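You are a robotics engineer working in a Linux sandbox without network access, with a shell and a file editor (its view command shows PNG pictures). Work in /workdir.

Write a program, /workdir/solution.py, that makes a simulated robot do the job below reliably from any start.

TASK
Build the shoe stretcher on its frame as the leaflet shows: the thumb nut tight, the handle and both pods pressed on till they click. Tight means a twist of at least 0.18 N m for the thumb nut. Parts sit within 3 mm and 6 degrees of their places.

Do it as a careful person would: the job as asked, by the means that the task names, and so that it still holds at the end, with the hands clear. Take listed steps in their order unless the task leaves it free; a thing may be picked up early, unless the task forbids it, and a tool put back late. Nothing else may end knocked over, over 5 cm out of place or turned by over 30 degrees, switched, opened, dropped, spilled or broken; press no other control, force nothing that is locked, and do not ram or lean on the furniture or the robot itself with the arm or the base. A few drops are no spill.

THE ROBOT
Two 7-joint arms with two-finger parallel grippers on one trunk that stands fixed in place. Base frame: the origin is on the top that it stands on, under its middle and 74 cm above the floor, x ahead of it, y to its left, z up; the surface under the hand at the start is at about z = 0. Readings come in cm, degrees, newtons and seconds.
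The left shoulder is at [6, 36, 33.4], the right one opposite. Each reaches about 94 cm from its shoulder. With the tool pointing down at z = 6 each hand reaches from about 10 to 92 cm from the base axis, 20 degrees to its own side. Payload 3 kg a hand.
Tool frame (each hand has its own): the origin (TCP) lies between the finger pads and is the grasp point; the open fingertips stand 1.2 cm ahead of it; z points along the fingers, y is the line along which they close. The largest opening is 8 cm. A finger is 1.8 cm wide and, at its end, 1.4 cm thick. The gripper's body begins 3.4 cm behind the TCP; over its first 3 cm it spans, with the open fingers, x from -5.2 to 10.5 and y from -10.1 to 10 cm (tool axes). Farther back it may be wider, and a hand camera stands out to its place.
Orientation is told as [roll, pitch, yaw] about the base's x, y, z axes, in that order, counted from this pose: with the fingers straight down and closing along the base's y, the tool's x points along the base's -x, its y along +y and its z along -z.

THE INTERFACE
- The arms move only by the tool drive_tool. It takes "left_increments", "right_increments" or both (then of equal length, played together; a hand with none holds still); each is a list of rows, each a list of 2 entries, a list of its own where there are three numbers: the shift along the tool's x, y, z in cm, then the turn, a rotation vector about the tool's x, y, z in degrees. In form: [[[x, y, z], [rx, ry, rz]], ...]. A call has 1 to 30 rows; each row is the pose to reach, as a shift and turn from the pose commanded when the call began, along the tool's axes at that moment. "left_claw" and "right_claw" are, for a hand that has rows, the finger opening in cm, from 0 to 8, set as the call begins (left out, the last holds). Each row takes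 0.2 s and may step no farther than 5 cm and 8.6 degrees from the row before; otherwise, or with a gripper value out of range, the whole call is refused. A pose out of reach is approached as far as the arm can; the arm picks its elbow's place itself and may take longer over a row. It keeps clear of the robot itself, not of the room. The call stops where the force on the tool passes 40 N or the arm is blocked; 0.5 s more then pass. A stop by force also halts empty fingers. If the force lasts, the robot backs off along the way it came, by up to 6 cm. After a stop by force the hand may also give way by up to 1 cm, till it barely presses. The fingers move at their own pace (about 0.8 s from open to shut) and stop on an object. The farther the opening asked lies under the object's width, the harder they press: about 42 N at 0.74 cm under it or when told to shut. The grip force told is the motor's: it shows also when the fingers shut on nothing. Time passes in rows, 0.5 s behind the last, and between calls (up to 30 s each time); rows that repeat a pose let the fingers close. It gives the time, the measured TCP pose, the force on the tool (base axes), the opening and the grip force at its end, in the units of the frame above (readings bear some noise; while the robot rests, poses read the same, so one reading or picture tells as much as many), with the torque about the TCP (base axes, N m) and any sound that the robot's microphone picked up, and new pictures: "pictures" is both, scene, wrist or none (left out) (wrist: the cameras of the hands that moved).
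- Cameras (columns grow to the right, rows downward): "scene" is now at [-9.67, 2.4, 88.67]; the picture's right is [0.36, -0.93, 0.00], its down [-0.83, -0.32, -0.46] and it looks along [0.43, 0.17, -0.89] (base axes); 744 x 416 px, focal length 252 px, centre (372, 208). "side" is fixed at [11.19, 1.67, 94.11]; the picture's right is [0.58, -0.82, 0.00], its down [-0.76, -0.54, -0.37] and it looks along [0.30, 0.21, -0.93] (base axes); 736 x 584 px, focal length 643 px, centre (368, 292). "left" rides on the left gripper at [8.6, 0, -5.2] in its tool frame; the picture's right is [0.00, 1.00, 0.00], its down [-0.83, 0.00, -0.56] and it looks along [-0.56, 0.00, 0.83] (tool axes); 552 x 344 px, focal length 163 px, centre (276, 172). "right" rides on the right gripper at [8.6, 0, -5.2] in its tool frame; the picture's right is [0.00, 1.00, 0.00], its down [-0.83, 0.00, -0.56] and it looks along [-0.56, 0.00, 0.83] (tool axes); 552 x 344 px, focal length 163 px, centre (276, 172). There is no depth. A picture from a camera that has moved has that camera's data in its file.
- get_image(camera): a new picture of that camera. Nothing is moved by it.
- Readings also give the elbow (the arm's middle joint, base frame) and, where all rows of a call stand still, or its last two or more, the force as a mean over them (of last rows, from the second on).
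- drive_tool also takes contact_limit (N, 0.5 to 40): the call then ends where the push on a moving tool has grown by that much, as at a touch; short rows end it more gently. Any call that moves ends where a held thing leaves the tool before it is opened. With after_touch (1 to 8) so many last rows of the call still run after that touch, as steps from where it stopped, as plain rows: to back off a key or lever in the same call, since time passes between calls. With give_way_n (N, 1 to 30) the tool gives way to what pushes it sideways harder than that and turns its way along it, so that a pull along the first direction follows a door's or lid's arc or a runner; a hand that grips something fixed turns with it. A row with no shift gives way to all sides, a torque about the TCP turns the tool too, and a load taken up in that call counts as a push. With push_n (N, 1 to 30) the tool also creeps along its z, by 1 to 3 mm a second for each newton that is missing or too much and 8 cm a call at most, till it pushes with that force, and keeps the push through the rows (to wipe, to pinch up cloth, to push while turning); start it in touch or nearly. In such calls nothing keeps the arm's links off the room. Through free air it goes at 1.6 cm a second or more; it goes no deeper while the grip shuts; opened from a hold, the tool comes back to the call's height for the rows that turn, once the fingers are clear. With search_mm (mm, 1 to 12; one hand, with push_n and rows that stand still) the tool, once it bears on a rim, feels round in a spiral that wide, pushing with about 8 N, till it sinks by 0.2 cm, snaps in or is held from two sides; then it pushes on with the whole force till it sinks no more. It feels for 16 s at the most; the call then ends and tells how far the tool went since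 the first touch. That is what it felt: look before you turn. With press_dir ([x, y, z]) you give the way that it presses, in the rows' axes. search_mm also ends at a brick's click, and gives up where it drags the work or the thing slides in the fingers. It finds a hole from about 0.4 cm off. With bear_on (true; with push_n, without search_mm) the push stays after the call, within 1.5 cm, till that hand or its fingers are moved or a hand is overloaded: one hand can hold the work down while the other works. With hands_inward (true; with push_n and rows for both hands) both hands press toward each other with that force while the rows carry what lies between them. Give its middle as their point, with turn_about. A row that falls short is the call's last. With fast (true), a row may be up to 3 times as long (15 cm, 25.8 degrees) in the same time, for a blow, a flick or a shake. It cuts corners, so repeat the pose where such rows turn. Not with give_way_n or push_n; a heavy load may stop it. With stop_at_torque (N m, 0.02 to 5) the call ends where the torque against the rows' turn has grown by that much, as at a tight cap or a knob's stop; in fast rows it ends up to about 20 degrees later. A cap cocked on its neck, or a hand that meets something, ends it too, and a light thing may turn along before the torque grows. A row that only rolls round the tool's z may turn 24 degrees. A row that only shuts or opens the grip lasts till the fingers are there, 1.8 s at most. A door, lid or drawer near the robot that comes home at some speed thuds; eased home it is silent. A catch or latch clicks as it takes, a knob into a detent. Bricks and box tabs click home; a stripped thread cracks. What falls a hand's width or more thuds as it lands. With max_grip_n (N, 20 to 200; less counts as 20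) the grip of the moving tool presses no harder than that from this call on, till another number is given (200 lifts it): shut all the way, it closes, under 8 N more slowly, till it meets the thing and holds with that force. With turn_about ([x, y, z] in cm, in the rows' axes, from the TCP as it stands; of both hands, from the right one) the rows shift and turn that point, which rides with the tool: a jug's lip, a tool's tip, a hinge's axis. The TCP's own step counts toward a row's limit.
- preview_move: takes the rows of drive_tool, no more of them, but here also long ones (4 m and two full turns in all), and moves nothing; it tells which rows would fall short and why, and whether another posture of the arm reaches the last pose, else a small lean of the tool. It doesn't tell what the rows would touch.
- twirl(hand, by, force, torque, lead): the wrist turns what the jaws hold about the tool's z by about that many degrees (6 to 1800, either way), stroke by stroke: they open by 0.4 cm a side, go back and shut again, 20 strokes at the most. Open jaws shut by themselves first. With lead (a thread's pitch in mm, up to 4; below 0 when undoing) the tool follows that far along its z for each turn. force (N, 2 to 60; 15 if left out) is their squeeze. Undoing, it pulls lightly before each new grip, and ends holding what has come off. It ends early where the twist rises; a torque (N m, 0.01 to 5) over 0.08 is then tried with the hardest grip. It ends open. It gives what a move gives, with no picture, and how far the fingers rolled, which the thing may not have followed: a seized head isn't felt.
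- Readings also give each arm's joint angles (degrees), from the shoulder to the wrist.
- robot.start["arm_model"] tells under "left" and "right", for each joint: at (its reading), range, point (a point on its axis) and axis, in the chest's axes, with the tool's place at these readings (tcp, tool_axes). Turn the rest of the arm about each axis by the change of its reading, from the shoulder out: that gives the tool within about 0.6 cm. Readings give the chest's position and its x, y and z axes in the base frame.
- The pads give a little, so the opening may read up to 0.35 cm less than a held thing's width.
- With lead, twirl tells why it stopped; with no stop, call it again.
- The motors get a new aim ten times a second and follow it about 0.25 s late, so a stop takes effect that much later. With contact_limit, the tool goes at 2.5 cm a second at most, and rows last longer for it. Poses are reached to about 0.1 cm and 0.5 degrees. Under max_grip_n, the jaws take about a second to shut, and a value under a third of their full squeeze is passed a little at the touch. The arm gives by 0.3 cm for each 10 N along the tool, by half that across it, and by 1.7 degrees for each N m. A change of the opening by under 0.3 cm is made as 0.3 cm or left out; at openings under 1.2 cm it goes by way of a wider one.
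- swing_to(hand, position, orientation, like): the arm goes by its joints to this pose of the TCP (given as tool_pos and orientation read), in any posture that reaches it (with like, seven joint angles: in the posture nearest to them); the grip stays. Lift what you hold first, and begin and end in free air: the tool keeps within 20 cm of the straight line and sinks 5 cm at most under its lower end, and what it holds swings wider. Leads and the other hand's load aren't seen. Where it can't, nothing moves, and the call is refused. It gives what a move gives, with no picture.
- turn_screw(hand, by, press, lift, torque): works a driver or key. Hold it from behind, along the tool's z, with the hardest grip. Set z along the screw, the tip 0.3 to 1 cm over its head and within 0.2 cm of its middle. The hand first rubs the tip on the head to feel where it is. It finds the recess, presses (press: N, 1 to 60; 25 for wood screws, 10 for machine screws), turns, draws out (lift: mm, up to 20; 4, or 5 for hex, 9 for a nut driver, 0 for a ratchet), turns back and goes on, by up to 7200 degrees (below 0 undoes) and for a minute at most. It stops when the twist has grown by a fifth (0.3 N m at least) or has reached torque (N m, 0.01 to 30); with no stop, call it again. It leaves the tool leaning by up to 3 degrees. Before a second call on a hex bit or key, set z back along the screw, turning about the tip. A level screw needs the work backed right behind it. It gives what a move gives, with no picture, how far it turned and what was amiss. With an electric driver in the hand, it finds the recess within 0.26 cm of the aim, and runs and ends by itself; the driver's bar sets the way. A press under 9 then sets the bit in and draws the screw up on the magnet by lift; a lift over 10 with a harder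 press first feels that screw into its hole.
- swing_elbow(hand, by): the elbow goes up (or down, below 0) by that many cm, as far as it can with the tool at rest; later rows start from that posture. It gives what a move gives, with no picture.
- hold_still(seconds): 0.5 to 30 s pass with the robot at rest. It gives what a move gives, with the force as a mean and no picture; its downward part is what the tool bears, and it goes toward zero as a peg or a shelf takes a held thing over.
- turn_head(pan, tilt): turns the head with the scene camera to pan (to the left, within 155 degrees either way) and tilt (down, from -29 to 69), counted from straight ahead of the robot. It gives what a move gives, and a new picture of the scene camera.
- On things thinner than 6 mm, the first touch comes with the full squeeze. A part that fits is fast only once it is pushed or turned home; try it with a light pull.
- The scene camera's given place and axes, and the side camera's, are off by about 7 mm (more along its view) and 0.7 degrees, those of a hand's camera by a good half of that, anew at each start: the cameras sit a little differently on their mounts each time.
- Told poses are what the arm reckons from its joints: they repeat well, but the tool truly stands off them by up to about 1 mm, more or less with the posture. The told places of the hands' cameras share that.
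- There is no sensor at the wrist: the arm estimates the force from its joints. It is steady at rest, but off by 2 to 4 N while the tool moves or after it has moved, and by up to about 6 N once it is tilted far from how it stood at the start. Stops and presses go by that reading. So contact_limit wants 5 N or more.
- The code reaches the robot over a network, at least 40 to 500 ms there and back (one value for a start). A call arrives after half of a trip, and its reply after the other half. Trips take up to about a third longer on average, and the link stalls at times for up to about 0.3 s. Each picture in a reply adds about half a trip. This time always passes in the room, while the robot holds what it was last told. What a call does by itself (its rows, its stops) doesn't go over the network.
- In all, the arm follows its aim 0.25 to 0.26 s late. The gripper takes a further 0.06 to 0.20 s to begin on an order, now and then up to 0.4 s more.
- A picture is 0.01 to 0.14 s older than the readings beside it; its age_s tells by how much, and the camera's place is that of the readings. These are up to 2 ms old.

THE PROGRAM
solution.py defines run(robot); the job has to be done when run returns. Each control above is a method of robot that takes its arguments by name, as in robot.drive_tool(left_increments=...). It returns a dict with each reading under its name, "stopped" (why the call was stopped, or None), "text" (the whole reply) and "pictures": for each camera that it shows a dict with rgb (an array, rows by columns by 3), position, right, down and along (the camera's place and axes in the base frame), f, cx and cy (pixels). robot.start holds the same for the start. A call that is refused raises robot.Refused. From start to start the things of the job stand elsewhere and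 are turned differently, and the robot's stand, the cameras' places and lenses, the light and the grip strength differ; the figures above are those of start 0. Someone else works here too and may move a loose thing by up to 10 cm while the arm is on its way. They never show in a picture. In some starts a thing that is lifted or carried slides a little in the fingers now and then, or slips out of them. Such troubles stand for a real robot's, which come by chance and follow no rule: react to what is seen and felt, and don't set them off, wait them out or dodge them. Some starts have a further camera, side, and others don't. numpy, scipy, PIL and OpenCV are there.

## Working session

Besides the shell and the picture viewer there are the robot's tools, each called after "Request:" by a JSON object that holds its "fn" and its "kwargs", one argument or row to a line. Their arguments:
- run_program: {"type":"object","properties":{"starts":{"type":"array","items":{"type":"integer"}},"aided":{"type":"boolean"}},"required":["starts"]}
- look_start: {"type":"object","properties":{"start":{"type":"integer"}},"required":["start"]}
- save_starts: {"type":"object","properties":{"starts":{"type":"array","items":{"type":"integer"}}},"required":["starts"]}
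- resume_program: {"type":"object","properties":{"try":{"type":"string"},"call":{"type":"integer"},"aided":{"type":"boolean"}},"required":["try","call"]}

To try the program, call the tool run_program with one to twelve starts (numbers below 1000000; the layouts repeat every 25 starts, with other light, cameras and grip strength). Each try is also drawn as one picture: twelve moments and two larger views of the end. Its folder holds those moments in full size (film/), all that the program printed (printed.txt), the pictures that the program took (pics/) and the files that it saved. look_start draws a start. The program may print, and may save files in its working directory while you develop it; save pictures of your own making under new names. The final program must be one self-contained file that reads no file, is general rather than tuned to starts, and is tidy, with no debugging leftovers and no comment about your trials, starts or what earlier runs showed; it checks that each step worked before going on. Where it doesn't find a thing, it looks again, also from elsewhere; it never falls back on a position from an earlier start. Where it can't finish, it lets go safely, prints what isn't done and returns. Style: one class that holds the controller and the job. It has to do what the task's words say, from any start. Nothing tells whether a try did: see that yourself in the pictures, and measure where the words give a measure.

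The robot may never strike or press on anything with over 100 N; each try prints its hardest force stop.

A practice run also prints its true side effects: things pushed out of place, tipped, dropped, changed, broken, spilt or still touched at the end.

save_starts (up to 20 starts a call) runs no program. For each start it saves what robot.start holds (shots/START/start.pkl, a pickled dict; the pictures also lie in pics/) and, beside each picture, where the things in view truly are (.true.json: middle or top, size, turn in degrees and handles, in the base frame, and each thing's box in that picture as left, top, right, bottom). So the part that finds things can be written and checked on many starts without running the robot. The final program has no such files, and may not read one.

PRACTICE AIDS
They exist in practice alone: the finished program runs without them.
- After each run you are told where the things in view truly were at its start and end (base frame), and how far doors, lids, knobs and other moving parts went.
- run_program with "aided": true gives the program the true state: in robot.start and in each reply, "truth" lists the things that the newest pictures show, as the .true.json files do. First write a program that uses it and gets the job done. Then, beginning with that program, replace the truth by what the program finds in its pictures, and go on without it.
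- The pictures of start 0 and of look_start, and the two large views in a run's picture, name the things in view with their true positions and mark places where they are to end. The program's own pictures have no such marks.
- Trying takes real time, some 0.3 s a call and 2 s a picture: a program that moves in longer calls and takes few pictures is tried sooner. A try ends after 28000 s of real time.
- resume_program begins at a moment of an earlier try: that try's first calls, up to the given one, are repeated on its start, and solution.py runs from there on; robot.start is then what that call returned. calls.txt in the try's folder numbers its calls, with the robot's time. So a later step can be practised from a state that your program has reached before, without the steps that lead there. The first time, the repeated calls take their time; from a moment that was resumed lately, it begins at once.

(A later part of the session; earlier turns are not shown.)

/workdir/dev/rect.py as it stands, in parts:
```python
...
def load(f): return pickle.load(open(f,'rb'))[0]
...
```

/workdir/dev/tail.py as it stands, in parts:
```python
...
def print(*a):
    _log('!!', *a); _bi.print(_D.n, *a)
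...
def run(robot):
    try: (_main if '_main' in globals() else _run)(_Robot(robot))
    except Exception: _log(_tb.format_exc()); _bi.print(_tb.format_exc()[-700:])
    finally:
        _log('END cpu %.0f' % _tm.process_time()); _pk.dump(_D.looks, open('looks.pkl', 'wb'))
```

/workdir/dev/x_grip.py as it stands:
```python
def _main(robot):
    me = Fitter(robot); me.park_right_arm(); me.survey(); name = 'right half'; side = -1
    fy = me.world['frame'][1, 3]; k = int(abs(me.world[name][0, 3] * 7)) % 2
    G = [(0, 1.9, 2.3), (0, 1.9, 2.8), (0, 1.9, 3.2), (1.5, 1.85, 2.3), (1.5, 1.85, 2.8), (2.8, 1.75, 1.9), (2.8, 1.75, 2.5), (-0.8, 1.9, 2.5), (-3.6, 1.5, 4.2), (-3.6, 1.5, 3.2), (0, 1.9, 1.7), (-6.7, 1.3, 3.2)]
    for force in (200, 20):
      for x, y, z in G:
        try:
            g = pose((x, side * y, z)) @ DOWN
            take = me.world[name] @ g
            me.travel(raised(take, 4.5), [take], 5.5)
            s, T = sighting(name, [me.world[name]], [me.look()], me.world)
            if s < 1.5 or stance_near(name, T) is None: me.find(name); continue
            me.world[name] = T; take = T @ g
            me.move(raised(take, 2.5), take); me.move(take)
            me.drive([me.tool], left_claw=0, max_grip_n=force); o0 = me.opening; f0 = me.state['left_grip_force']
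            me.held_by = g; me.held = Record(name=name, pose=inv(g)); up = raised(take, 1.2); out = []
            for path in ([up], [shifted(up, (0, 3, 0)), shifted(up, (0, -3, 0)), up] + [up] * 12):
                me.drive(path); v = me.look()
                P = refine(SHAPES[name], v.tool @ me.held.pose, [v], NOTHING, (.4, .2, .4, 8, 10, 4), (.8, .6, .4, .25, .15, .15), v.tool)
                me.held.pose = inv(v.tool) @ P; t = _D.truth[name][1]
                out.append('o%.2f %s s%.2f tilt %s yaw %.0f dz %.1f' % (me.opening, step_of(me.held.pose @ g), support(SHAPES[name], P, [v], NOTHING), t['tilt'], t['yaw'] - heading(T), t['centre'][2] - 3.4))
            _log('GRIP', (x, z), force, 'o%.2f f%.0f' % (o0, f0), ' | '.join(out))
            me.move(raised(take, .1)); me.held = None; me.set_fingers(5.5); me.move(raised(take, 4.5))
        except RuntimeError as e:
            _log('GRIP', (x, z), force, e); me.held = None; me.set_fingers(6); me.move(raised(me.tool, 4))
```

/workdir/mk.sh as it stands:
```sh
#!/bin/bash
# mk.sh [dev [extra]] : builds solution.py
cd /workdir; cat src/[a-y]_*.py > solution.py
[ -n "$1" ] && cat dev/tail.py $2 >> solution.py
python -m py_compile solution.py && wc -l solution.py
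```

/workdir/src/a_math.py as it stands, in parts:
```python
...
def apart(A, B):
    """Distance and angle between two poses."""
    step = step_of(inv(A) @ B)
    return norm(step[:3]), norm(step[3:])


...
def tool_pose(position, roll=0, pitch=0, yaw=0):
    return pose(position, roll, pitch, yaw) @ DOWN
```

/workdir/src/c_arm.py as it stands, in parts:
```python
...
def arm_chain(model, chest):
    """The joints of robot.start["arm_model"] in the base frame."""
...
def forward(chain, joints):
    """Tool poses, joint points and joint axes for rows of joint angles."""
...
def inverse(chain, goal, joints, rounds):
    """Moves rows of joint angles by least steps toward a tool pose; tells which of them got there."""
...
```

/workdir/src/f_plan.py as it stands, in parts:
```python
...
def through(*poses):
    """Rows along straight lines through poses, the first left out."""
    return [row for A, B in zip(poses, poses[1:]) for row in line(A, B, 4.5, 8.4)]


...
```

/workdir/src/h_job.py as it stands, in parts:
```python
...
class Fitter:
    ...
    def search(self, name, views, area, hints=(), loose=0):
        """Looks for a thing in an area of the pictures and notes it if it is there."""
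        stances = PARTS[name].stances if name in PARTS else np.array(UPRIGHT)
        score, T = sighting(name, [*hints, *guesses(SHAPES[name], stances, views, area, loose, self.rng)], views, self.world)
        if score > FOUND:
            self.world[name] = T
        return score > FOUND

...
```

```bash
cd /workdir && sed -i 's/\[shifted(up, (0, 3, 0)), shifted(up, (0, -3, 0)), up\]/[shifted(up, (0, 2.4, 0)), shifted(up, (0, -2.4, 0)), up]/' dev/x_grip.py && sed -i 's/_bi.print(_tb.format_exc()\[-700:\])/_bi.print(_tb.format_exc()[-120:])/' dev/tail.py && ./mk.sh dev dev/x_grip.py; grep -E 'GRIP|SEE' runs/022_start19/log.txt | cut -c1-200; rm -rf runs/022*
```

```text
1370 solution.py
  3     6 SEE frame 2.06 [36.38  9.66  3.45] hd -90 up [-0. -0.  1.] 1 TRUE@3 [36.5, 9.8, 4.0] -90.0 0
 21    30 SEE left half 2.33 [ 43.11 -11.08   2.22] hd -91 up [-0.  0.  1.] 9 TRUE@21 [43.0, -11.1, 2.2] -91.0 0
 21    30 SEE right half 2.16 [27.57 -6.24  2.19] hd -73 up [-0. -0.  1.] 9 TRUE@21 [27.4, -6.3, 2.2] -73.0 0
 21    30 SEE heel 2.16 [31.98 27.78  2.18] hd 144 up [-0. -0.  1.] 9 TRUE@21 [31.9, 27.7, 2.2] 144.0 0
 21    30 SEE spindle 1.81 [20.35 18.04  2.65] hd -101 up [ 0. -0.  1.] 9 TRUE@21 [20.2, 18.0, 2.6] 79.0 90
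 21    30 SEE wheel 2.39 [48.9  27.74  3.41] hd -89 up [ 0. -0.  1.] 9 TRUE@21 [48.8, 27.7, 3.4] 91.0 90
 21    30 SEE nut 2.40 [40.88 26.07  0.7 ] hd 77 up [-1. -0.  0.] 9 TRUE@21 [40.8, 26.1, 0.7] 148.0 0
 21    30 SEE yoke 2.40 [49.   21.35  1.77] hd -89 up [-0.  0.  1.] 9 TRUE@21 [48.9, 21.4, 1.8] -89.0 0
 21    30 SEE handle 2.44 [22.96 31.56  2.58] hd -101 up [0. 0. 1.] 9 TRUE@21 [22.8, 31.5, 2.6] 79.0 92
 21    30 SEE white pod 2.23 [29.93 11.3   0.8 ] hd -145 up [-0.  0.  1.] 9 TRUE@21 [29.8, 11.2, 0.8] 34.0 90
 21    30 SEE blue pod 2.07 [30.33 35.44  0.8 ] hd -68 up [-0.  0.  1.] 9 TRUE@21 [30.2, 35.4, 0.8] 112.0 90
 26    54 SEE right half 2.12 [27.55 -6.27  2.21] hd -73 up [-0. -0.  1.] 1 TRUE@26 [27.4, -6.3, 2.2] -73.0 0
```

Request:
{"fn": "run_program", "kwargs": {
  "starts": [3,19],
  "aided": true
}}

```text
start 3: the program ran to its end; ended at 390 s after 299 calls; force stops 2, the hardest at 49 N; side effects: none; picture: runs/023_start3/film.png
truly, at the start (base frame, cm): left toe half middle [52.3, -4.1, 2.2], turned -90.0 degrees; right toe half middle [23.6, -4.7, 2.2], turned -85.0 degrees; heel block middle [40.3, 37.7, 2.2], turned 172.0 degrees; cone spindle middle [28.0, 24.7, 2.6], turned 88.0 degrees; knurled wheel middle [47.0, 28.8, 3.4], turned 94.0 degrees; yoke plate middle [47.5, 22.5, 1.8], turned -86.0 degrees; thumb nut middle [11.3, 18.3, 0.7], turned -21.0 degrees; stretcher handle middle [28.6, 38.5, 2.6], turned 88.0 degrees; white bunion pod middle [15.5, 10.6, 0.8], turned -41.0 degrees; blue bunion pod middle [40.4, -9.7, 0.8], turned -120.0 degrees; green strap middle [43.5, 56.5, 0.4]; green strap end middle [33.7, 56.6, 0.6], turned -90.0 degrees; red strap middle [43.5, 62.6, 0.4]; red strap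 end middle [35.6, 62.6, 0.6], turned -90.0 degrees; green strap end middle [53.3, 56.6, 0.6], turned -90.0 degrees; red strap end middle [51.4, 62.6, 0.6], turned -90.0 degrees
truly, at the end (base frame, cm): left toe half middle [52.3, -4.1, 2.2], turned -90.0 degrees; right toe half middle [19.4, 1.2, 2.2], turned -96.0 degrees; heel block middle [40.3, 37.7, 2.2], turned 172.0 degrees; cone spindle middle [28.0, 24.7, 2.6], turned 88.0 degrees; knurled wheel middle [47.0, 28.8, 3.4], turned 94.0 degrees; yoke plate middle [47.5, 22.5, 1.8], turned -86.0 degrees; thumb nut middle [11.3, 18.3, 0.7], turned -21.0 degrees; stretcher handle middle [28.6, 38.5, 2.6], turned 88.0 degrees; white bunion pod middle [15.5, 10.6, 0.8], turned -41.0 degrees; blue bunion pod middle [40.4, -9.7, 0.8], turned -120.0 degrees; stretcher frame middle [36.5, 9.8, 4.0], turned -90.0 degrees; spindle rest middle [28.1, 28.3, 1.2], turned -92.0 degrees; fittings board middle [47.8, 18.8, 1.0], turned -86.0 degrees; dark lift middle [27.5, -22.9, 0.4], turned -83.0 degrees; pale lift middle [36.4, -23.0, 0.4], turned -95.0 degrees; wooden caul middle [46.2, -43.0, 1.8], turned -90.0 degrees

start 19: the program ran to its end; ended at 416 s after 309 calls; force stops 1, the hardest at 40 N; side effects: none; picture: runs/023_start19/film.png
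truly, at the start (base frame, cm): left toe half middle [43.0, -11.1, 2.2], turned -91.0 degrees; right toe half middle [27.4, -6.3, 2.2], turned -73.0 degrees; heel block middle [31.9, 27.7, 2.2], turned 144.0 degrees; cone spindle middle [20.2, 18.0, 2.6], turned 79.0 degrees; knurled wheel middle [48.8, 27.7, 3.4], turned 91.0 degrees; yoke plate middle [48.9, 21.4, 1.8], turned -89.0 degrees; thumb nut middle [40.8, 26.1, 0.7], turned 148.0 degrees; stretcher handle middle [22.8, 31.5, 2.6], turned 79.0 degrees; white bunion pod middle [29.8, 11.2, 0.8], turned 34.0 degrees; blue bunion pod middle [30.2, 35.4, 0.8], turned 112.0 degrees; green strap end middle [53.3, 56.6, 0.6], turned -90.0 degrees; green strap middle [43.5, 56.5, 0.4]; leaflet middle [64.6, 12.0, 13.3], turned -90.0 degrees; red strap end middle [51.4, 62.6, 0.6], turned -90.0 degrees; red strap middle [43.5, 62.6, 0.4]; green strap end middle [33.7, 56.6, 0.6], turned -90.0 degrees
truly, at the end (base frame, cm): left toe half middle [43.0, -11.1, 2.2], turned -91.0 degrees; right toe half middle [28.5, -5.4, 2.2], turned -82.0 degrees; heel block middle [31.9, 27.7, 2.2], turned 144.0 degrees; cone spindle middle [20.2, 18.0, 2.6], turned 79.0 degrees; knurled wheel middle [48.8, 27.7, 3.4], turned 91.0 degrees; yoke plate middle [48.9, 21.4, 1.8], turned -89.0 degrees; thumb nut middle [40.8, 26.1, 0.7], turned 148.0 degrees; stretcher handle middle [22.8, 31.5, 2.6], turned 79.0 degrees; white bunion pod middle [29.8, 11.2, 0.8], turned 34.0 degrees; blue bunion pod middle [30.2, 35.4, 0.8], turned 112.0 degrees; stretcher frame middle [36.5, 9.8, 4.0], turned -90.0 degrees; spindle rest middle [20.8, 21.5, 1.2], turned -101.0 degrees; dark lift middle [27.5, -22.9, 0.4], turned -83.0 degrees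; pale lift middle [36.3, -23.0, 0.4], turned -95.0 degrees; fittings board middle [48.9, 17.7, 1.0], turned -89.0 degrees; rubber top piece middle [45.0, -23.0, 0.4], turned -80.0 degrees
```

```bash
cd /workdir && for s in 3 19; do grep -E 'GRIP' runs/023_start$s/log.txt | cut -c16-230 | sed -E 's/ +/ /g; s/0\./\./g'; done
```

```text
(0, 2.3) 200 o3.54 f28 o3.54 [-.16 .02 .04 -.72 .18 -.07] s.72 tilt 1 yaw 0 dz .0 | o3.54 [-.14 .02 .04 -.81 .17 -.21] s.71 tilt 1 yaw 0 dz .0
(0, 2.8) 200 o3.40 f28 o3.40 [-.12 -.01 . -.8 .02 -.43] s.75 tilt 1 yaw 1 dz .0 | o3.37 [-.11 -.01 -.01 -.94 .04 -.55] s.75 tilt 1 yaw 0 dz .0
(0, 3.2) 200 the right half slipped out of the fingers
(1.5, 2.8) 200 the right half slipped out of the fingers
(2.8, 2.5) 200 o3.26 f27 o3.26 [-.15 .07 -. -1.67 .09 1.03] s.83 tilt 1 yaw -1 dz -.1 | o3.26 [-.14 .05 .01 -2.2 .08 1.34] s.83 tilt 2 yaw -2 dz .0
(-.8, 2.5) 200 o3.40 f28 o3.40 [-.19 -.03 .19 -1.72 -.24 -1.18] s.68 tilt 2 yaw 1 dz -.3 | o3.40 [-.2 -.03 .2 -1.74 -.28 -1.23] s.68 tilt 2 yaw 2 dz -.1
(-3.6, 4.2) 200 the right half slipped out of the fingers
(0, 1.7) 200 o3.60 f28 o3.60 [-.05 .05 .04 -.35 -.51 -.59] s.61 tilt 0 yaw -0 dz -.1 | o3.60 [-.05 .05 .04 -.27 -.56 -.63] s.60 tilt 1 yaw -0 dz .0
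(-6.7, 3.2) 200 o1.97 f28 o1.90 [-.29 .19 -.03 -2.7 5.2 .44] s.65 tilt 6 yaw -0 dz -.6 | o1.90 [-.39 .19 .01 -3.04 5.83 1.05] s.65 tilt 6 yaw -1 dz -.6
(0, 2.3) 20 o3.54 f18 o3.54 [-.09 .04 .07 .29 -.35 -.27] s.72 tilt 1 yaw 0 dz -.1 | o3.54 [-.09 .04 .07 .26 -.34 -.26] s.72 tilt 1 yaw 0 dz -.1
(0, 2.8) 20 o3.40 f18 o3.40 [-.08 -. .02 -.32 .11 -.34] s.73 tilt 0 yaw 0 dz .0 | o3.40 [-.1 -. .03 -.31 .09 -.26] s.74 tilt 0 yaw 0 dz -.1
(0, 3.2) 20 o3.16 f16 o2.62 [ .06 .19 .05 .82 -2.44 -4.58] s.39 tilt 14 yaw -2 dz -.8 | o1.56 [ .14 -.05 .15 8.91 6.17 -2.42] s.32 tilt 0 yaw -12 dz -1.2
(1.5, 2.8) 20 the right half slipped out of the fingers
(2.8, 2.5) 20 no way to a pose was found
(-.8, 2.5) 20 o3.47 f18 o3.43 [-.17 -.02 .09 -1.12 .01 -1.06] s.69 tilt 1 yaw 2 dz -.1 | o3.43 [-.17 -.02 .09 -1.22 -.03 -1.11] s.67 tilt 1 yaw 2 dz -.1
(-3.6, 4.2) 20 o2.65 f16 o2.52 [ .06 -.12 -.12 -6.05 -.4 -7.61] s.58 tilt 10 yaw 6 dz -.4 | o2.48 [ -.38 -.33 .32 -11.38 5.66 -4.14] s.75 tilt 13 yaw 5 dz -.7
(-3.6, 3.2) 20 o3.03 f18 o3.03 [-.3 .05 -. -2.51 -.02 -1.94] s.70 tilt 3 yaw 2 dz -.1 | o3.03 [-.31 .05 . -2.57 .08 -2.05] s.70 tilt 2 yaw 2 dz .0
(0, 1.7) 20 o3.60 f18 o3.60 [-.19 .04 .09 -.31 .14 -.27] s.68 tilt 1 yaw 1 dz -.1 | o3.60 [-.19 .04 .09 -.35 .13 -.25] s.68 tilt 1 yaw 1 dz .0
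(-6.7, 3.2) 20 o1.97 f17 o1.90 [-.35 .08 .02 .7 6.31 -.57] s.63 tilt 6 yaw -1 dz -.6 | o1.90 [-.37 .12 .03 1.11 6.01 -.4 ] s.78 tilt 6 yaw -1 dz -.6
(0, 2.3) 200 o3.53 f45 o3.53 [ .03 -.02 -.01 -.52 .58 -.72] s.73 tilt 1 yaw 1 dz .0 | o3.53 [-.03 -.02 .03 -.52 .44 -.45] s.75 tilt 1 yaw 1 dz .0
(0, 2.8) 200 o3.36 f45 o3.36 [-.09 -.07 .03 -1.34 .2 -.23] s.73 tilt 1 yaw -0 dz -.1 | o3.36 [-.08 -.08 .03 -1.41 .18 -.26] s.71 tilt 1 yaw 1 dz .0
(0, 3.2) 200 o3.10 f45 o3.00 [-.05 -.32 .27 -7.31 .51 .61] s.83 tilt 7 yaw -0 dz -.5 | o3.00 [-.04 -.33 .27 -7.35 .54 .65] s.83 tilt 7 yaw -1 dz -.3
(1.5, 2.3) 200 o3.43 f45 o3.43 [-.04 -.02 .12 -.75 .47 .39] s.78 tilt 1 yaw -1 dz -.1 | o3.43 [-.04 -.03 .13 -.79 .47 .44] s.77 tilt 1 yaw 0 dz -.1
(1.5, 2.8) 200 the right half slipped out of the fingers
(2.8, 2.5) 200 o3.24 f45 o3.22 [ .02 .01 . -1.88 .87 1.61] s.82 tilt 1 yaw -1 dz .0 | o3.22 [ .02 .02 . -1.84 .84 1.63] s.82 tilt 1 yaw -1 dz .1
(-.8, 2.5) 200 o3.43 f45 o3.41 [-.05 -.07 .15 -1.89 -.22 -1.29] s.77 tilt 2 yaw 1 dz -.2 | o3.41 [-.05 -.07 .15 -2.01 -.21 -1.33] s.78 tilt 2 yaw 1 dz -.1
(-3.6, 4.2) 200 o2.54 f45 o2.40 [ .26 -.2 -.08 -7.52 4.12 -5.23] s.57 tilt 12 yaw 5 dz -.8 | o2.35 [ -.19 -.38 .45 -11.52 5.29 -3.74] s.70 tilt 13 yaw 4 dz -.7
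(-3.6, 3.2) 200 o2.93 f44 o2.93 [-.3 -.03 .2 -2.87 .24 -4.02] s.68 tilt 3 yaw 4 dz -.3 | o2.93 [-.32 -.03 .21 -3.05 .06 -4.33] s.68 tilt 3 yaw 4 dz -.1
(0, 1.7) 200 o3.60 f44 o3.60 [-.08 .01 .05 .35 .11 -.46] s.70 tilt 1 yaw 0 dz .0 | o3.60 [-.08 .01 .05 .39 .1 -.46] s.69 tilt 1 yaw 0 dz .0
(-6.7, 3.2) 200 o1.97 f45 o1.92 [-.28 -.01 .01 -.57 3.53 -1.42] s.59 tilt 4 yaw -0 dz -.4 | o1.92 [-.34 .01 -.01 -.23 6.06 -1.14] s.56 tilt 6 yaw -0 dz -.6
(0, 2.3) 20 o3.58 f17 o3.58 [ .07 .01 -.07 .02 .35 -.37] s.69 tilt 1 yaw 0 dz .1 | o3.58 [ .07 .01 -.07 -.03 .34 -.4 ] s.70 tilt 0 yaw 0 dz .1
(0, 2.8) 20 o3.41 f17 o3.38 [-.05 -.06 .09 -.77 .29 -.28] s.73 tilt 0 yaw 0 dz -.1 | o3.38 [-.09 -.06 .11 -.79 .22 -.16] s.75 tilt 1 yaw 0 dz -.1
(0, 3.2) 20 o3.22 f18 o3.10 [-.12 -.34 .23 -8.8 .11 .18] s.85 tilt 8 yaw -0 dz -.3 | o3.10 [-.12 -.34 .23 -8.89 .07 .24] s.86 tilt 9 yaw -0 dz -.2
(1.5, 2.3) 20 o3.53 f17 o3.48 [-.1 -.02 -.01 -1.23 .34 .26] s.78 tilt 2 yaw -0 dz .0 | o3.48 [-.1 -.02 -.01 -1.43 .27 .37] s.79 tilt 2 yaw -0 dz .0
(1.5, 2.8) 20 the right half slipped out of the fingers
(2.8, 2.5) 20 o3.24 f18 o3.24 [ .03 .01 .05 -2.04 .4 2.33] s.82 tilt 1 yaw -3 dz -.1 | o3.24 [ .04 . .06 -2.44 .42 2.47] s.82 tilt 1 yaw -3 dz .0
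(-.8, 2.5) 20 o3.48 f17 o3.48 [-.13 -.02 .06 -.17 .14 -.11] s.76 tilt 0 yaw 0 dz -.1 | o3.46 [-.14 -.05 .09 -1.41 .03 -1.13] s.76 tilt 1 yaw 0 dz .0
(-3.6, 4.2) 20 o2.62 f18 o2.40 [ .09 -.18 .05 -7.55 2.98 -5.72] s.59 tilt 12 yaw 4 dz -.8 | o2.35 [ -.33 -.39 .56 -12.06 4.08 -3.63] s.73 tilt 13 yaw 4 dz -.7
(0, 1.7) 20 o3.65 f18 o3.65 [-.06 .01 -. .16 .05 -.24] s.71 tilt 0 yaw 1 dz .1 | o3.65 [-.04 .01 -.01 .21 .04 -.36] s.70 tilt 0 yaw 1 dz .0
(-6.7, 3.2) 20 o1.99 f18 o1.94 [-.33 .02 .06 -.13 5.36 -1.03] s.65 tilt 6 yaw -1 dz -.7 | o1.92 [-.38 . .08 -1. 5.51 -1.01] s.63 tilt 6 yaw -1 dz -.7
```

```bash
cd /workdir && grep -B14 'no way' runs/023_start3/log.txt | cut -c1-250 | head -20; echo; grep -v get_i runs/020_start1/log.txt | sed -n 22,50p | cut -c1-250; grep -h -B3 -A2 'swing' runs/020*/log.txt runs/023*/log.txt | cut -c1-250 | head -40
```

```text
218   285   . drive incr=1 claw=6.0 > [19.47, -1.13, 4.16] [-0.5, 0.2, -94.4] F [0.7, -0.1, 2.0] o 5.98 q 17 24 41 150 -54 19 15  
219   286   . drive incr=1 > [19.49, -1.07, 8.16] [-0.5, 0.1, -94.5] F [-0.1, 1.1, 0.5] o 5.98 q 5 16 56 154 -39 21 3  
220   288   . drive incr=1 claw=5.5 > [19.53, -2.52, 8.13] [-0.5, 0.2, -94.5] F [1.4, 2.5, 0.9] o 5.47 q 7 18 54 151 -40 23 5  
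221   288 SEE right half 0.77 [19.65  0.33  3.87] hd -96 up [-0.09  0.1   0.99] 1 TRUE@221 [18.7, 1.9, 2.2] -105.0 0
222   290   . drive incr=1 > [19.56, -2.58, 11.91] [-0.5, 0.1, -94.4] F [1.4, 0.8, 1.3] o 5.47 q -7 9 73 153 -20 25 -9  
223   294   . drive incr=15 > [19.49, 0.18, 16.98] [-0.1, -0.1, 0.3] F [-0.2, 0.6, 1.1] o 5.47 q -64 15 130 158 -22 33 85  
225   297   . drive incr=12 > [21.55, 2.12, 17.0] [0.1, -0.2, -90.5] F [-1.6, -0.4, 1.6] o 5.47 q -55 25 113 158 -39 39 2  
226   297 SEE right half 2.24 [18.77  2.03  2.21] hd -105 up [-0. -0.  1.] 2 TRUE@226 [18.7, 1.9, 2.2] -105.0 0
227   300   . drive incr=3 > [21.52, 2.15, 26.11] [0.1, -0.3, -90.3] F [-1.1, 2.3, -2.0] o 5.47 q -62 39 127 154 -36 58 3  
228   301   . drive incr=1 > [21.55, 2.15, 26.49] [0.1, -0.2, -90.2] F [-0.7, 0.9, -1.8] o 5.47 q -62 40 128 153 -36 59 3  
229   304   . drive incr=13 > [44.11, 29.93, 32.08] [-0.1, 0.3, -45.0] F [-1.2, -0.3, -0.1] o 5.47 q -102 57 122 144 -46 79 2  
230   305   . drive incr=2 > [44.09, 29.88, 32.09] [0.0, 0.3, -45.0] F [-0.9, 1.4, 2.6] o 5.47 q -102 56 122 144 -45 79 2  
231   307   . drive incr=2 > [44.03, 29.89, 32.07] [0.0, 0.3, -45.0] F [-0.5, 0.3, 0.6] o 5.47 q -102 56 122 144 -46 79 2  
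232   308   . drive incr=2 > [44.04, 29.89, 32.04] [0.0, 0.3, -45.0] F [-0.2, 0.0, 3.5] o 5.47 q -102 56 122 144 -46 79 2  
232   308 GRIP (2.8, 2.5) 20 no way to a pose was found

 21    26 SEE blue pod 2.30 [36.9  -7.01  0.8 ] hd -46 up [-0.  0.  1.] 9 TRUE@21 [36.8, -6.9, 0.8] 134.0 90
 21    26 PLAN heel mount c0.7 take [37.8  42.97  3.19] 0,0,-153 put [36.56 20.81  4.61] 0,0,-90 w5.3 n12 0.4s
 21    26 PLAN heel None 0.4s
 21    26 PLAN nut stage c11.8 take [46.62 15.35  1.59] 0,15,174 put [19.25 10.    1.59] 0,15,180 w2.4 n13 1.0s
 21    26 PLAN nut None 1.7s
 21    26 PLAN white pod stage c11.9 take [30.    9.58  1.57] 0,-15,-6 put [19.81  7.75  1.57] 0,-15,0 w1.5 n7 1.2s
 21    26 PLAN white pod stage c9.7 take [30.    9.58  1.38] 0,0,-6 put [18.31 10.5   1.38] 0,0,0 w1.5 n8 2.4s
 22    45   . drive incr=2 > [35.65, 36.29, 26.0] [-0.1, 0.2, -179.1] F [-0.2, 0.9, -0.5] o 8.01 q -11 -43 12 167 9 54 -187  
 23    46   . drive incr=1 > [35.64, 36.31, 26.33] [-0.1, 0.2, -179.1] F [-0.4, 1.0, -0.5] o 8.01 q -11 -43 11 167 9 55 -187  
 24    50   . drive incr=17 > [43.99, 29.99, 32.0] [-0.3, 0.0, -44.8] F [-0.3, 0.5, -0.3] o 8.01 q -40 -39 45 146 29 66 -60  
 25    52   . drive incr=2 > [43.98, 30.03, 32.01] [-0.3, 0.0, -45.1] F [-1.1, -0.8, 0.2] o 8.01 q -40 -40 45 146 30 66 -61  
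 26    54   . drive incr=2 > [44.02, 30.04, 31.98] [-0.3, 0.0, -45.1] F [-0.7, -0.1, 1.1] o 8.01 q -41 -40 45 146 30 67 -61  
 27    56   . drive incr=2 > [44.01, 30.03, 31.98] [-0.3, -0.1, -45.1] F [-0.9, -0.1, -0.7] o 8.01 q -41 -40 45 146 30 67 -61  
 27    56 !! no way to a pose was found
 27    56 PLAN white pod stage c11.9 take [30.    9.58  1.57] 0,-15,-6 put [19.81  7.75  1.57] 0,-15,0 w1.5 n7 1.5s
 27    56 PLAN white pod stage c9.7 take [30.    9.58  1.38] 0,0,-6 put [18.31 10.5   1.38] 0,0,0 w1.5 n8 3.1s
 28    61   . drive incr=2 > [44.03, 30.11, 32.02] [-0.3, -0.1, -45.1] F [-1.3, 0.4, -0.3] o 8.01 q -40 -39 44 146 29 66 -60  
 29    63   . drive incr=2 > [43.98, 30.06, 32.06] [-0.3, -0.1, -45.1] F [-0.8, 0.5, 0.8] o 8.01 q -40 -40 45 146 30 67 -61  
 30    65   . drive incr=2 > [44.04, 30.06, 31.98] [-0.3, 0.0, -45.1] F [-0.4, 0.7, -0.1] o 8.01 q -41 -40 45 146 30 67 -61  
 31    67   . drive incr=2 > [44.09, 30.02, 32.02] [-0.3, 0.0, -45.1] F [-0.1, 0.6, 0.0] o 8.01 q -40 -39 45 146 29 66 -60  
 31    67 !! no way to a pose was found
 31    67 PLAN white pod stage c11.9 take [30.    9.58  1.57] 0,-15,-6 put [19.81  7.75  1.57] 0,-15,0 w1.5 n7 1.6s
 31    67 PLAN white pod stage c9.7 take [30.    9.58  1.38] 0,0,-6 put [18.31 10.5   1.38] 0,0,0 w1.5 n8 3.1s
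 32    72   . drive incr=2 > [44.04, 30.1, 31.96] [-0.3, -0.1, -45.1] F [-0.2, 0.7, -0.5] o 8.01 q -40 -39 45 147 29 66 -61  
 33    74   . drive incr=2 > [43.96, 30.04, 32.03] [-0.3, -0.1, -45.1] F [-0.3, -0.7, 0.5] o 8.01 q -40 -40 45 147 30 67 -61  
 34    76   . drive incr=2 > [43.99, 30.04, 31.98] [-0.3, 0.0, -45.1] F [-0.8, -0.3, 0.5] o 8.01 q -41 -40 45 146 30 67 -61  
 35    78   . drive incr=2 > [44.0, 30.05, 31.98] [-0.3, 0.0, -45.1] F [-0.7, -0.2, -0.4] o 8.01 q -40 -39 44 147 29 66 -60  
 35    78 !! no way to a pose was found
 35    78 PLAN blue pod mount c1.3 take [36.09 -6.18  1.52] 0,-12,-46 put [33.6   5.81  5.23] 0,78,-130 w1.5 n25 0.5s
 46    97   . drive incr=4 > [43.56, -0.96, 8.5] [-0.1, -0.1, -79.5] F [0.7, 0.6, -1.1] o 4.02 q -85 -32 133 129 43 35 -64  
 46    97 PLAN left half mount c0.1 take [42.62  2.61  3.  ] 0,0,100 put [38.33 14.62  4.4 ] 0,0,90 w2.1 n9 0.3s
 47    99   . drive incr=5 > [43.61, -1.01, 26.03] [0.0, -0.2, -79.5] F [-0.5, 0.3, -1.1] o 4.02 q -56 -7 100 127 9 51 -42  
 48   104   . swing like=[-47.9, 44.7, 97.9, 130.6, -49.1, 67.1, -182.6] > [42.63, 2.63, 26.02] [0.1, 0.0, 100.0] F [-0.6, 0.0, 0.6] o 4.02 q -47 45 98 130 -49 67 -182  
 49   106   . drive incr=7 claw=4.3 > [42.66, 2.6, 11.56] [0.1, -0.1, 100.0] F [0.2, 0.4, 1.2] o 4.32 q -33 47 73 133 -63 52 -175  
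 50   106   . drive incr=1 > [42.62, 2.61, 7.47] [-0.3, 0.0, 100.1] F [-0.9, 1.7, -0.2] o 4.32 q -28 50 66 131 -69 49 -172  
--
 34    63 !! the left half slipped out of the fingers
 34    63 PLAN left half stage c14.1 take [51.29  0.33  3.59] 17,14,-103 put [19.09 -7.63  3.59] 17,14,-116 w3.3 n15 1.2s
 35    66   . drive incr=3 > [42.84, -0.85, 26.08] [-0.1, -0.1, -90.1] F [-0.3, -0.9, -1.3] o 0.0 q -29 1 74 129 -1 50 -43  
 36    69   . swing like=[-32.0, 26.9, 81.3, 122.8, -57.2, 61.4, -25.1] > [50.08, 0.7, 26.02] [16.5, 14.3, -102.9] F [-1.3, 0.6, -1.0] o 0.0 q -32 26 81 122 -56 61 -25  
 37    71   . drive incr=7 claw=5.3 > [50.13, 0.67, 11.62] [16.6, 14.3, -102.9] F [0.4, 1.7, -1.0] o 5.29 q -14 39 59 123 -75 54 -11  
 38    72   . drive incr=1 > [50.1, 0.7, 7.9] [16.4, 14.8, -102.8] F [0.3, 2.0, 0.7] o 5.29 q -11 43 55 121 -80 54 -8  
--
 21    33 PLAN blue pod None 3.4s
 21    33 PLAN left half mount c1.2 take [46.99 -4.83  2.99] 0,0,-77 put [38.19  9.68  4.4 ] 0,0,-90 w2.1 n11 0.3s
 22    54   . drive incr=2 > [35.36, 31.96, 26.06] [-0.1, 0.2, -178.7] F [-0.3, 0.3, 0.9] o 8.0 q -11 -45 21 167 18 56 -184  
 23    59   . swing like=[23.7, 10.3, 22.1, 117.4, -5.2, 53.1, -29.0] > [47.02, -4.86, 26.02] [0.3, 0.1, -77.5] F [0.6, 1.0, 0.4] o 8.0 q 23 10 22 117 -5 53 -28  
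 24    62   . drive incr=7 claw=4.3 > [46.92, -4.82, 11.61] [0.4, 0.1, -77.5] F [0.1, -0.6, 2.1] o 4.3 q 26 24 18 121 -13 35 -23  
 25    63   . drive incr=1 > [46.95, -4.86, 7.53] [0.3, 0.1, -77.5] F [-0.2, -0.4, 2.2] o 4.3 q 27 30 16 120 -16 31 -21  
--
101   141 !! the left half would not go on
101   141 PLAN left half mount c0.4 take [43.1  13.46  3.44] 1,-12,-80 put [38.15 29.64  4.4 ] 0,0,-90 w2.1 n11 0.3s
102   144   . drive incr=5 > [43.1, 13.5, 26.01] [0.7, -3.2, -79.9] F [-1.6, 0.2, -0.6] o 2.85 q -27 -27 57 145 32 51 -72  
103   146   . swing like=[-36.4, -39.0, 63.9, 147.8, 55.5, 57.1, -89.9] > [42.97, 13.49, 26.02] [1.5, -12.1, -80.1] F [-0.8, 1.6, -0.2] o 2.85 q -34 -36 62 148 52 55 -88  
104   148   . drive incr=7 claw=4.3 > [43.05, 13.39, 11.58] [1.5, -12.4, -79.7] F [-1.3, 0.4, 0.0] o 4.33 q -72 -19 110 149 65 27 -99  
105   149   . drive incr=1 > [42.89, 13.38, 7.93] [1.5, -12.3, -79.7] F [0.3, 1.9, 0.7] o 4.33 q -82 -26 121 147 78 28 -108  
--
122   173 !! no way to a pose was found
122   173 PLAN left half mount c0.1 take [43.43 13.28  3.09] 1,0,-85 put [38.15 29.64  4.4 ] 0,0,-90 w2.1 n11 0.3s
123   175   . drive incr=5 > [43.35, 13.3, 26.03] [0.4, 0.4, -84.7] F [-1.6, -0.1, 1.1] o 2.85 q -34 -30 64 143 32 55 -77  
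124   177   . swing like=[-39.8, -37.0, 68.7, 142.6, 40.2, 59.4, -83.4] > [43.35, 13.27, 26.01] [0.5, 0.1, -84.6] F [-2.2, 0.1, 1.2] o 2.85 q -40 -37 69 142 40 59 -83  
125   179   . drive incr=7 claw=4.3 > [43.43, 13.26, 11.54] [0.5, 0.1, -84.6] F [-2.4, 0.9, 0.8] o 4.37 q -68 -29 106 145 51 36 -89  
126   180   . drive incr=1 > [43.38, 13.29, 7.64] [0.5, 0.1, -84.6] F [-2.4, -0.4, 1.2] o 4.37 q -78 -32 118 144 58 32 -94  
--
 21    31 SEE white pod 2.24 [29.94 11.32  0.8 ] hd -147 up [-0. -0.  1.] 9 TRUE@21 [29.8, 11.2, 0.8] 34.0 90
 21    31 SEE blue pod 2.05 [30.29 35.47  0.81] hd -69 up [-0.  0.  1.] 9 TRUE@21 [30.2, 35.4, 0.8] 112.0 90
 22    48   . drive incr=2 > [35.31, 31.59, 25.97] [-0.1, 0.0, -178.9] F [-1.3, -0.3, 0.6] o 7.99 q -8 -44 19 167 15 56 -182  
 23    53   . swing like=[9.5, -11.5, 52.9, 137.9, 12.1, 49.9, -18.9] > [27.56, -6.3, 25.99] [0.0, 0.2, -72.7] F [-2.4, 0.1, 0.7] o 7.99 q 10 -11 51 137 11 49 -18  
 24    55   . drive incr=7 claw=5.5 > [27.51, -6.23, 11.58] [0.0, 0.2, -72.8] F [-0.4, 0.1, -0.7] o 5.5 q 14 16 45 141 -23 29 7  
```

```bash
cd /workdir && cat > dev/t_ik.py <<'E'
exec(open('/workdir/dev/lib.py').read())
import re
S=pickle.load(open('/workdir/shots/0/start.pkl','rb')); chain=arm_chain(S['arm_model']['left'],S['chest position'])
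def logged(pat):
    for f in sorted(glob.glob(pat)):
        prev=None
        for l in open(f):
            m=re.search(r'\. (\w+) (.*?)> (\[.*?\]) (\[.*?\]) F .* q ((?:-?\d+ ?){7})',l)
            if not m: continue
            cur=(tool_pose(eval(m[3]),*eval(m[4])),np.array(m[5].split(),float)); cur[1][:]+=.5*np.sign(cur[1])
            if prev and m[1]=='drive' and 'incr' in m[2] and 'STOP' not in l:
                d,a=apart(prev[0],cur[0]); n=int(re.search(r'incr=(\d+)',m[2])[1])
                if (d>3 or a>10) and n<=len(through(prev[0],cur[0]))+1: yield prev,cur,f.split('/')[3]+l[:4]
            prev=cur
if __name__=='__main__':
    print(chain.low,chain.high); print(forward(chain,np.zeros((1,7)))[1:])
    E=[]
    for (A,qa),(B,qb),tag in logged('/workdir/runs/02*/log.txt'):
        q=qa[None]
        for T in through(A,B): q,ok=inverse(chain,T,q,4)
        E.append((np.abs(q[0]-qb).max(),tag,qa,qb,q[0].round()))
    e=np.array([x[0] for x in E]); print(len(e),np.percentile(e,[50,75,90,99]))
    for x in sorted(E,key=lambda x:-x[0])[:60:5]: print('%.0f'%x[0],x[1],*[v.astype(int) for v in x[2:]])
E
python dev/t_ik.py
```

```text
[-164.  -99. -164.    6. -164.  -33. -209.] [164.  99. 164. 174. 164. 179. 119.]
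(array([[[  6.  ,  36.01,  33.39],
        [  6.  ,  36.01,  33.39],
        [  6.  ,  36.01,  65.  ],
        [ 14.26,  36.01,  64.99],
        [  6.01,  36.01, 103.38],
        [  6.01,  36.01, 103.38],
        [ -2.79,  36.01, 114.09]]]), array([[[ 0.,  0., -1.],
        [-0.,  1.,  0.],
        [-0.,  0., -1.],
        [-0.,  1.,  0.],
        [-0.,  0., -1.],
        [-0.,  1.,  0.],
        [-0.,  0., -1.]]]))
253 [ 0.82  1.74  3.84 14.5 ]
67 020_start6102  [-23  19  46 149 -39  18 -21] [-27 -27  57 145  32  51 -72] [-94  26 125 146 -26  49 -30]
14 020_start18 10  [-28 -44  44 173  40  49 -23] [ -22  -34   22  173   19   40 -108] [ -33  -38   36  172   31   44 -117]
11 020_start6145  [ -95  -17  123  163   56   13 -116] [ -60  -18   85  165   43   23 -107] [ -56  -14   78  167   33   21 -100]
6 023_start3251  [-28  19  80 162 -55  24   0] [ -3  23  52 158 -71  19  14] [  3  21  47 159 -67  16  11]
5 020_start6123  [-86 -26 125 145  49  27 -87] [-34 -30  64 143  32  55 -77] [-30 -27  60 144  28  54 -75]
4 023_start3264  [-17  14  71 163 -48  18  -2] [  8  22  41 157 -72  15  21] [ 12  21  38 158 -70  14  20]
3 020_start18 14  [-14 -11  57 160  22  27 -66] [-11  11  65 135 -16  40 -23] [-14  13  69 136 -19  41 -22]
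3 020_start21  4  [  5 -41  18 156  13  64  13] [  7   7  48 135  -9  39  62] [  5   8  51 135 -10  40  63]
3 023_start19 12  [-11 -32   8 173   6  38 -99] [  4  -7  36 160  10  26 -58] [  2  -8  39 160  11  26 -59]
2 020_start10 12  [ -22  -34   21  173   17   40 -108] [-13 -12  56 161  22  27 -66] [-15 -13  59 161  24  28 -68]
2 023_start3273  [  8  22  41 157 -69  16  18] [-12  11  66 164 -41  15  -2] [-10  10  66 164 -40  15  -4]
2 023_start19 14  [  4  -7  36 160  10  26 -58] [ 10   7  43 135  -8  39 -29] [  9   8  46 135  -9  40 -29]
```

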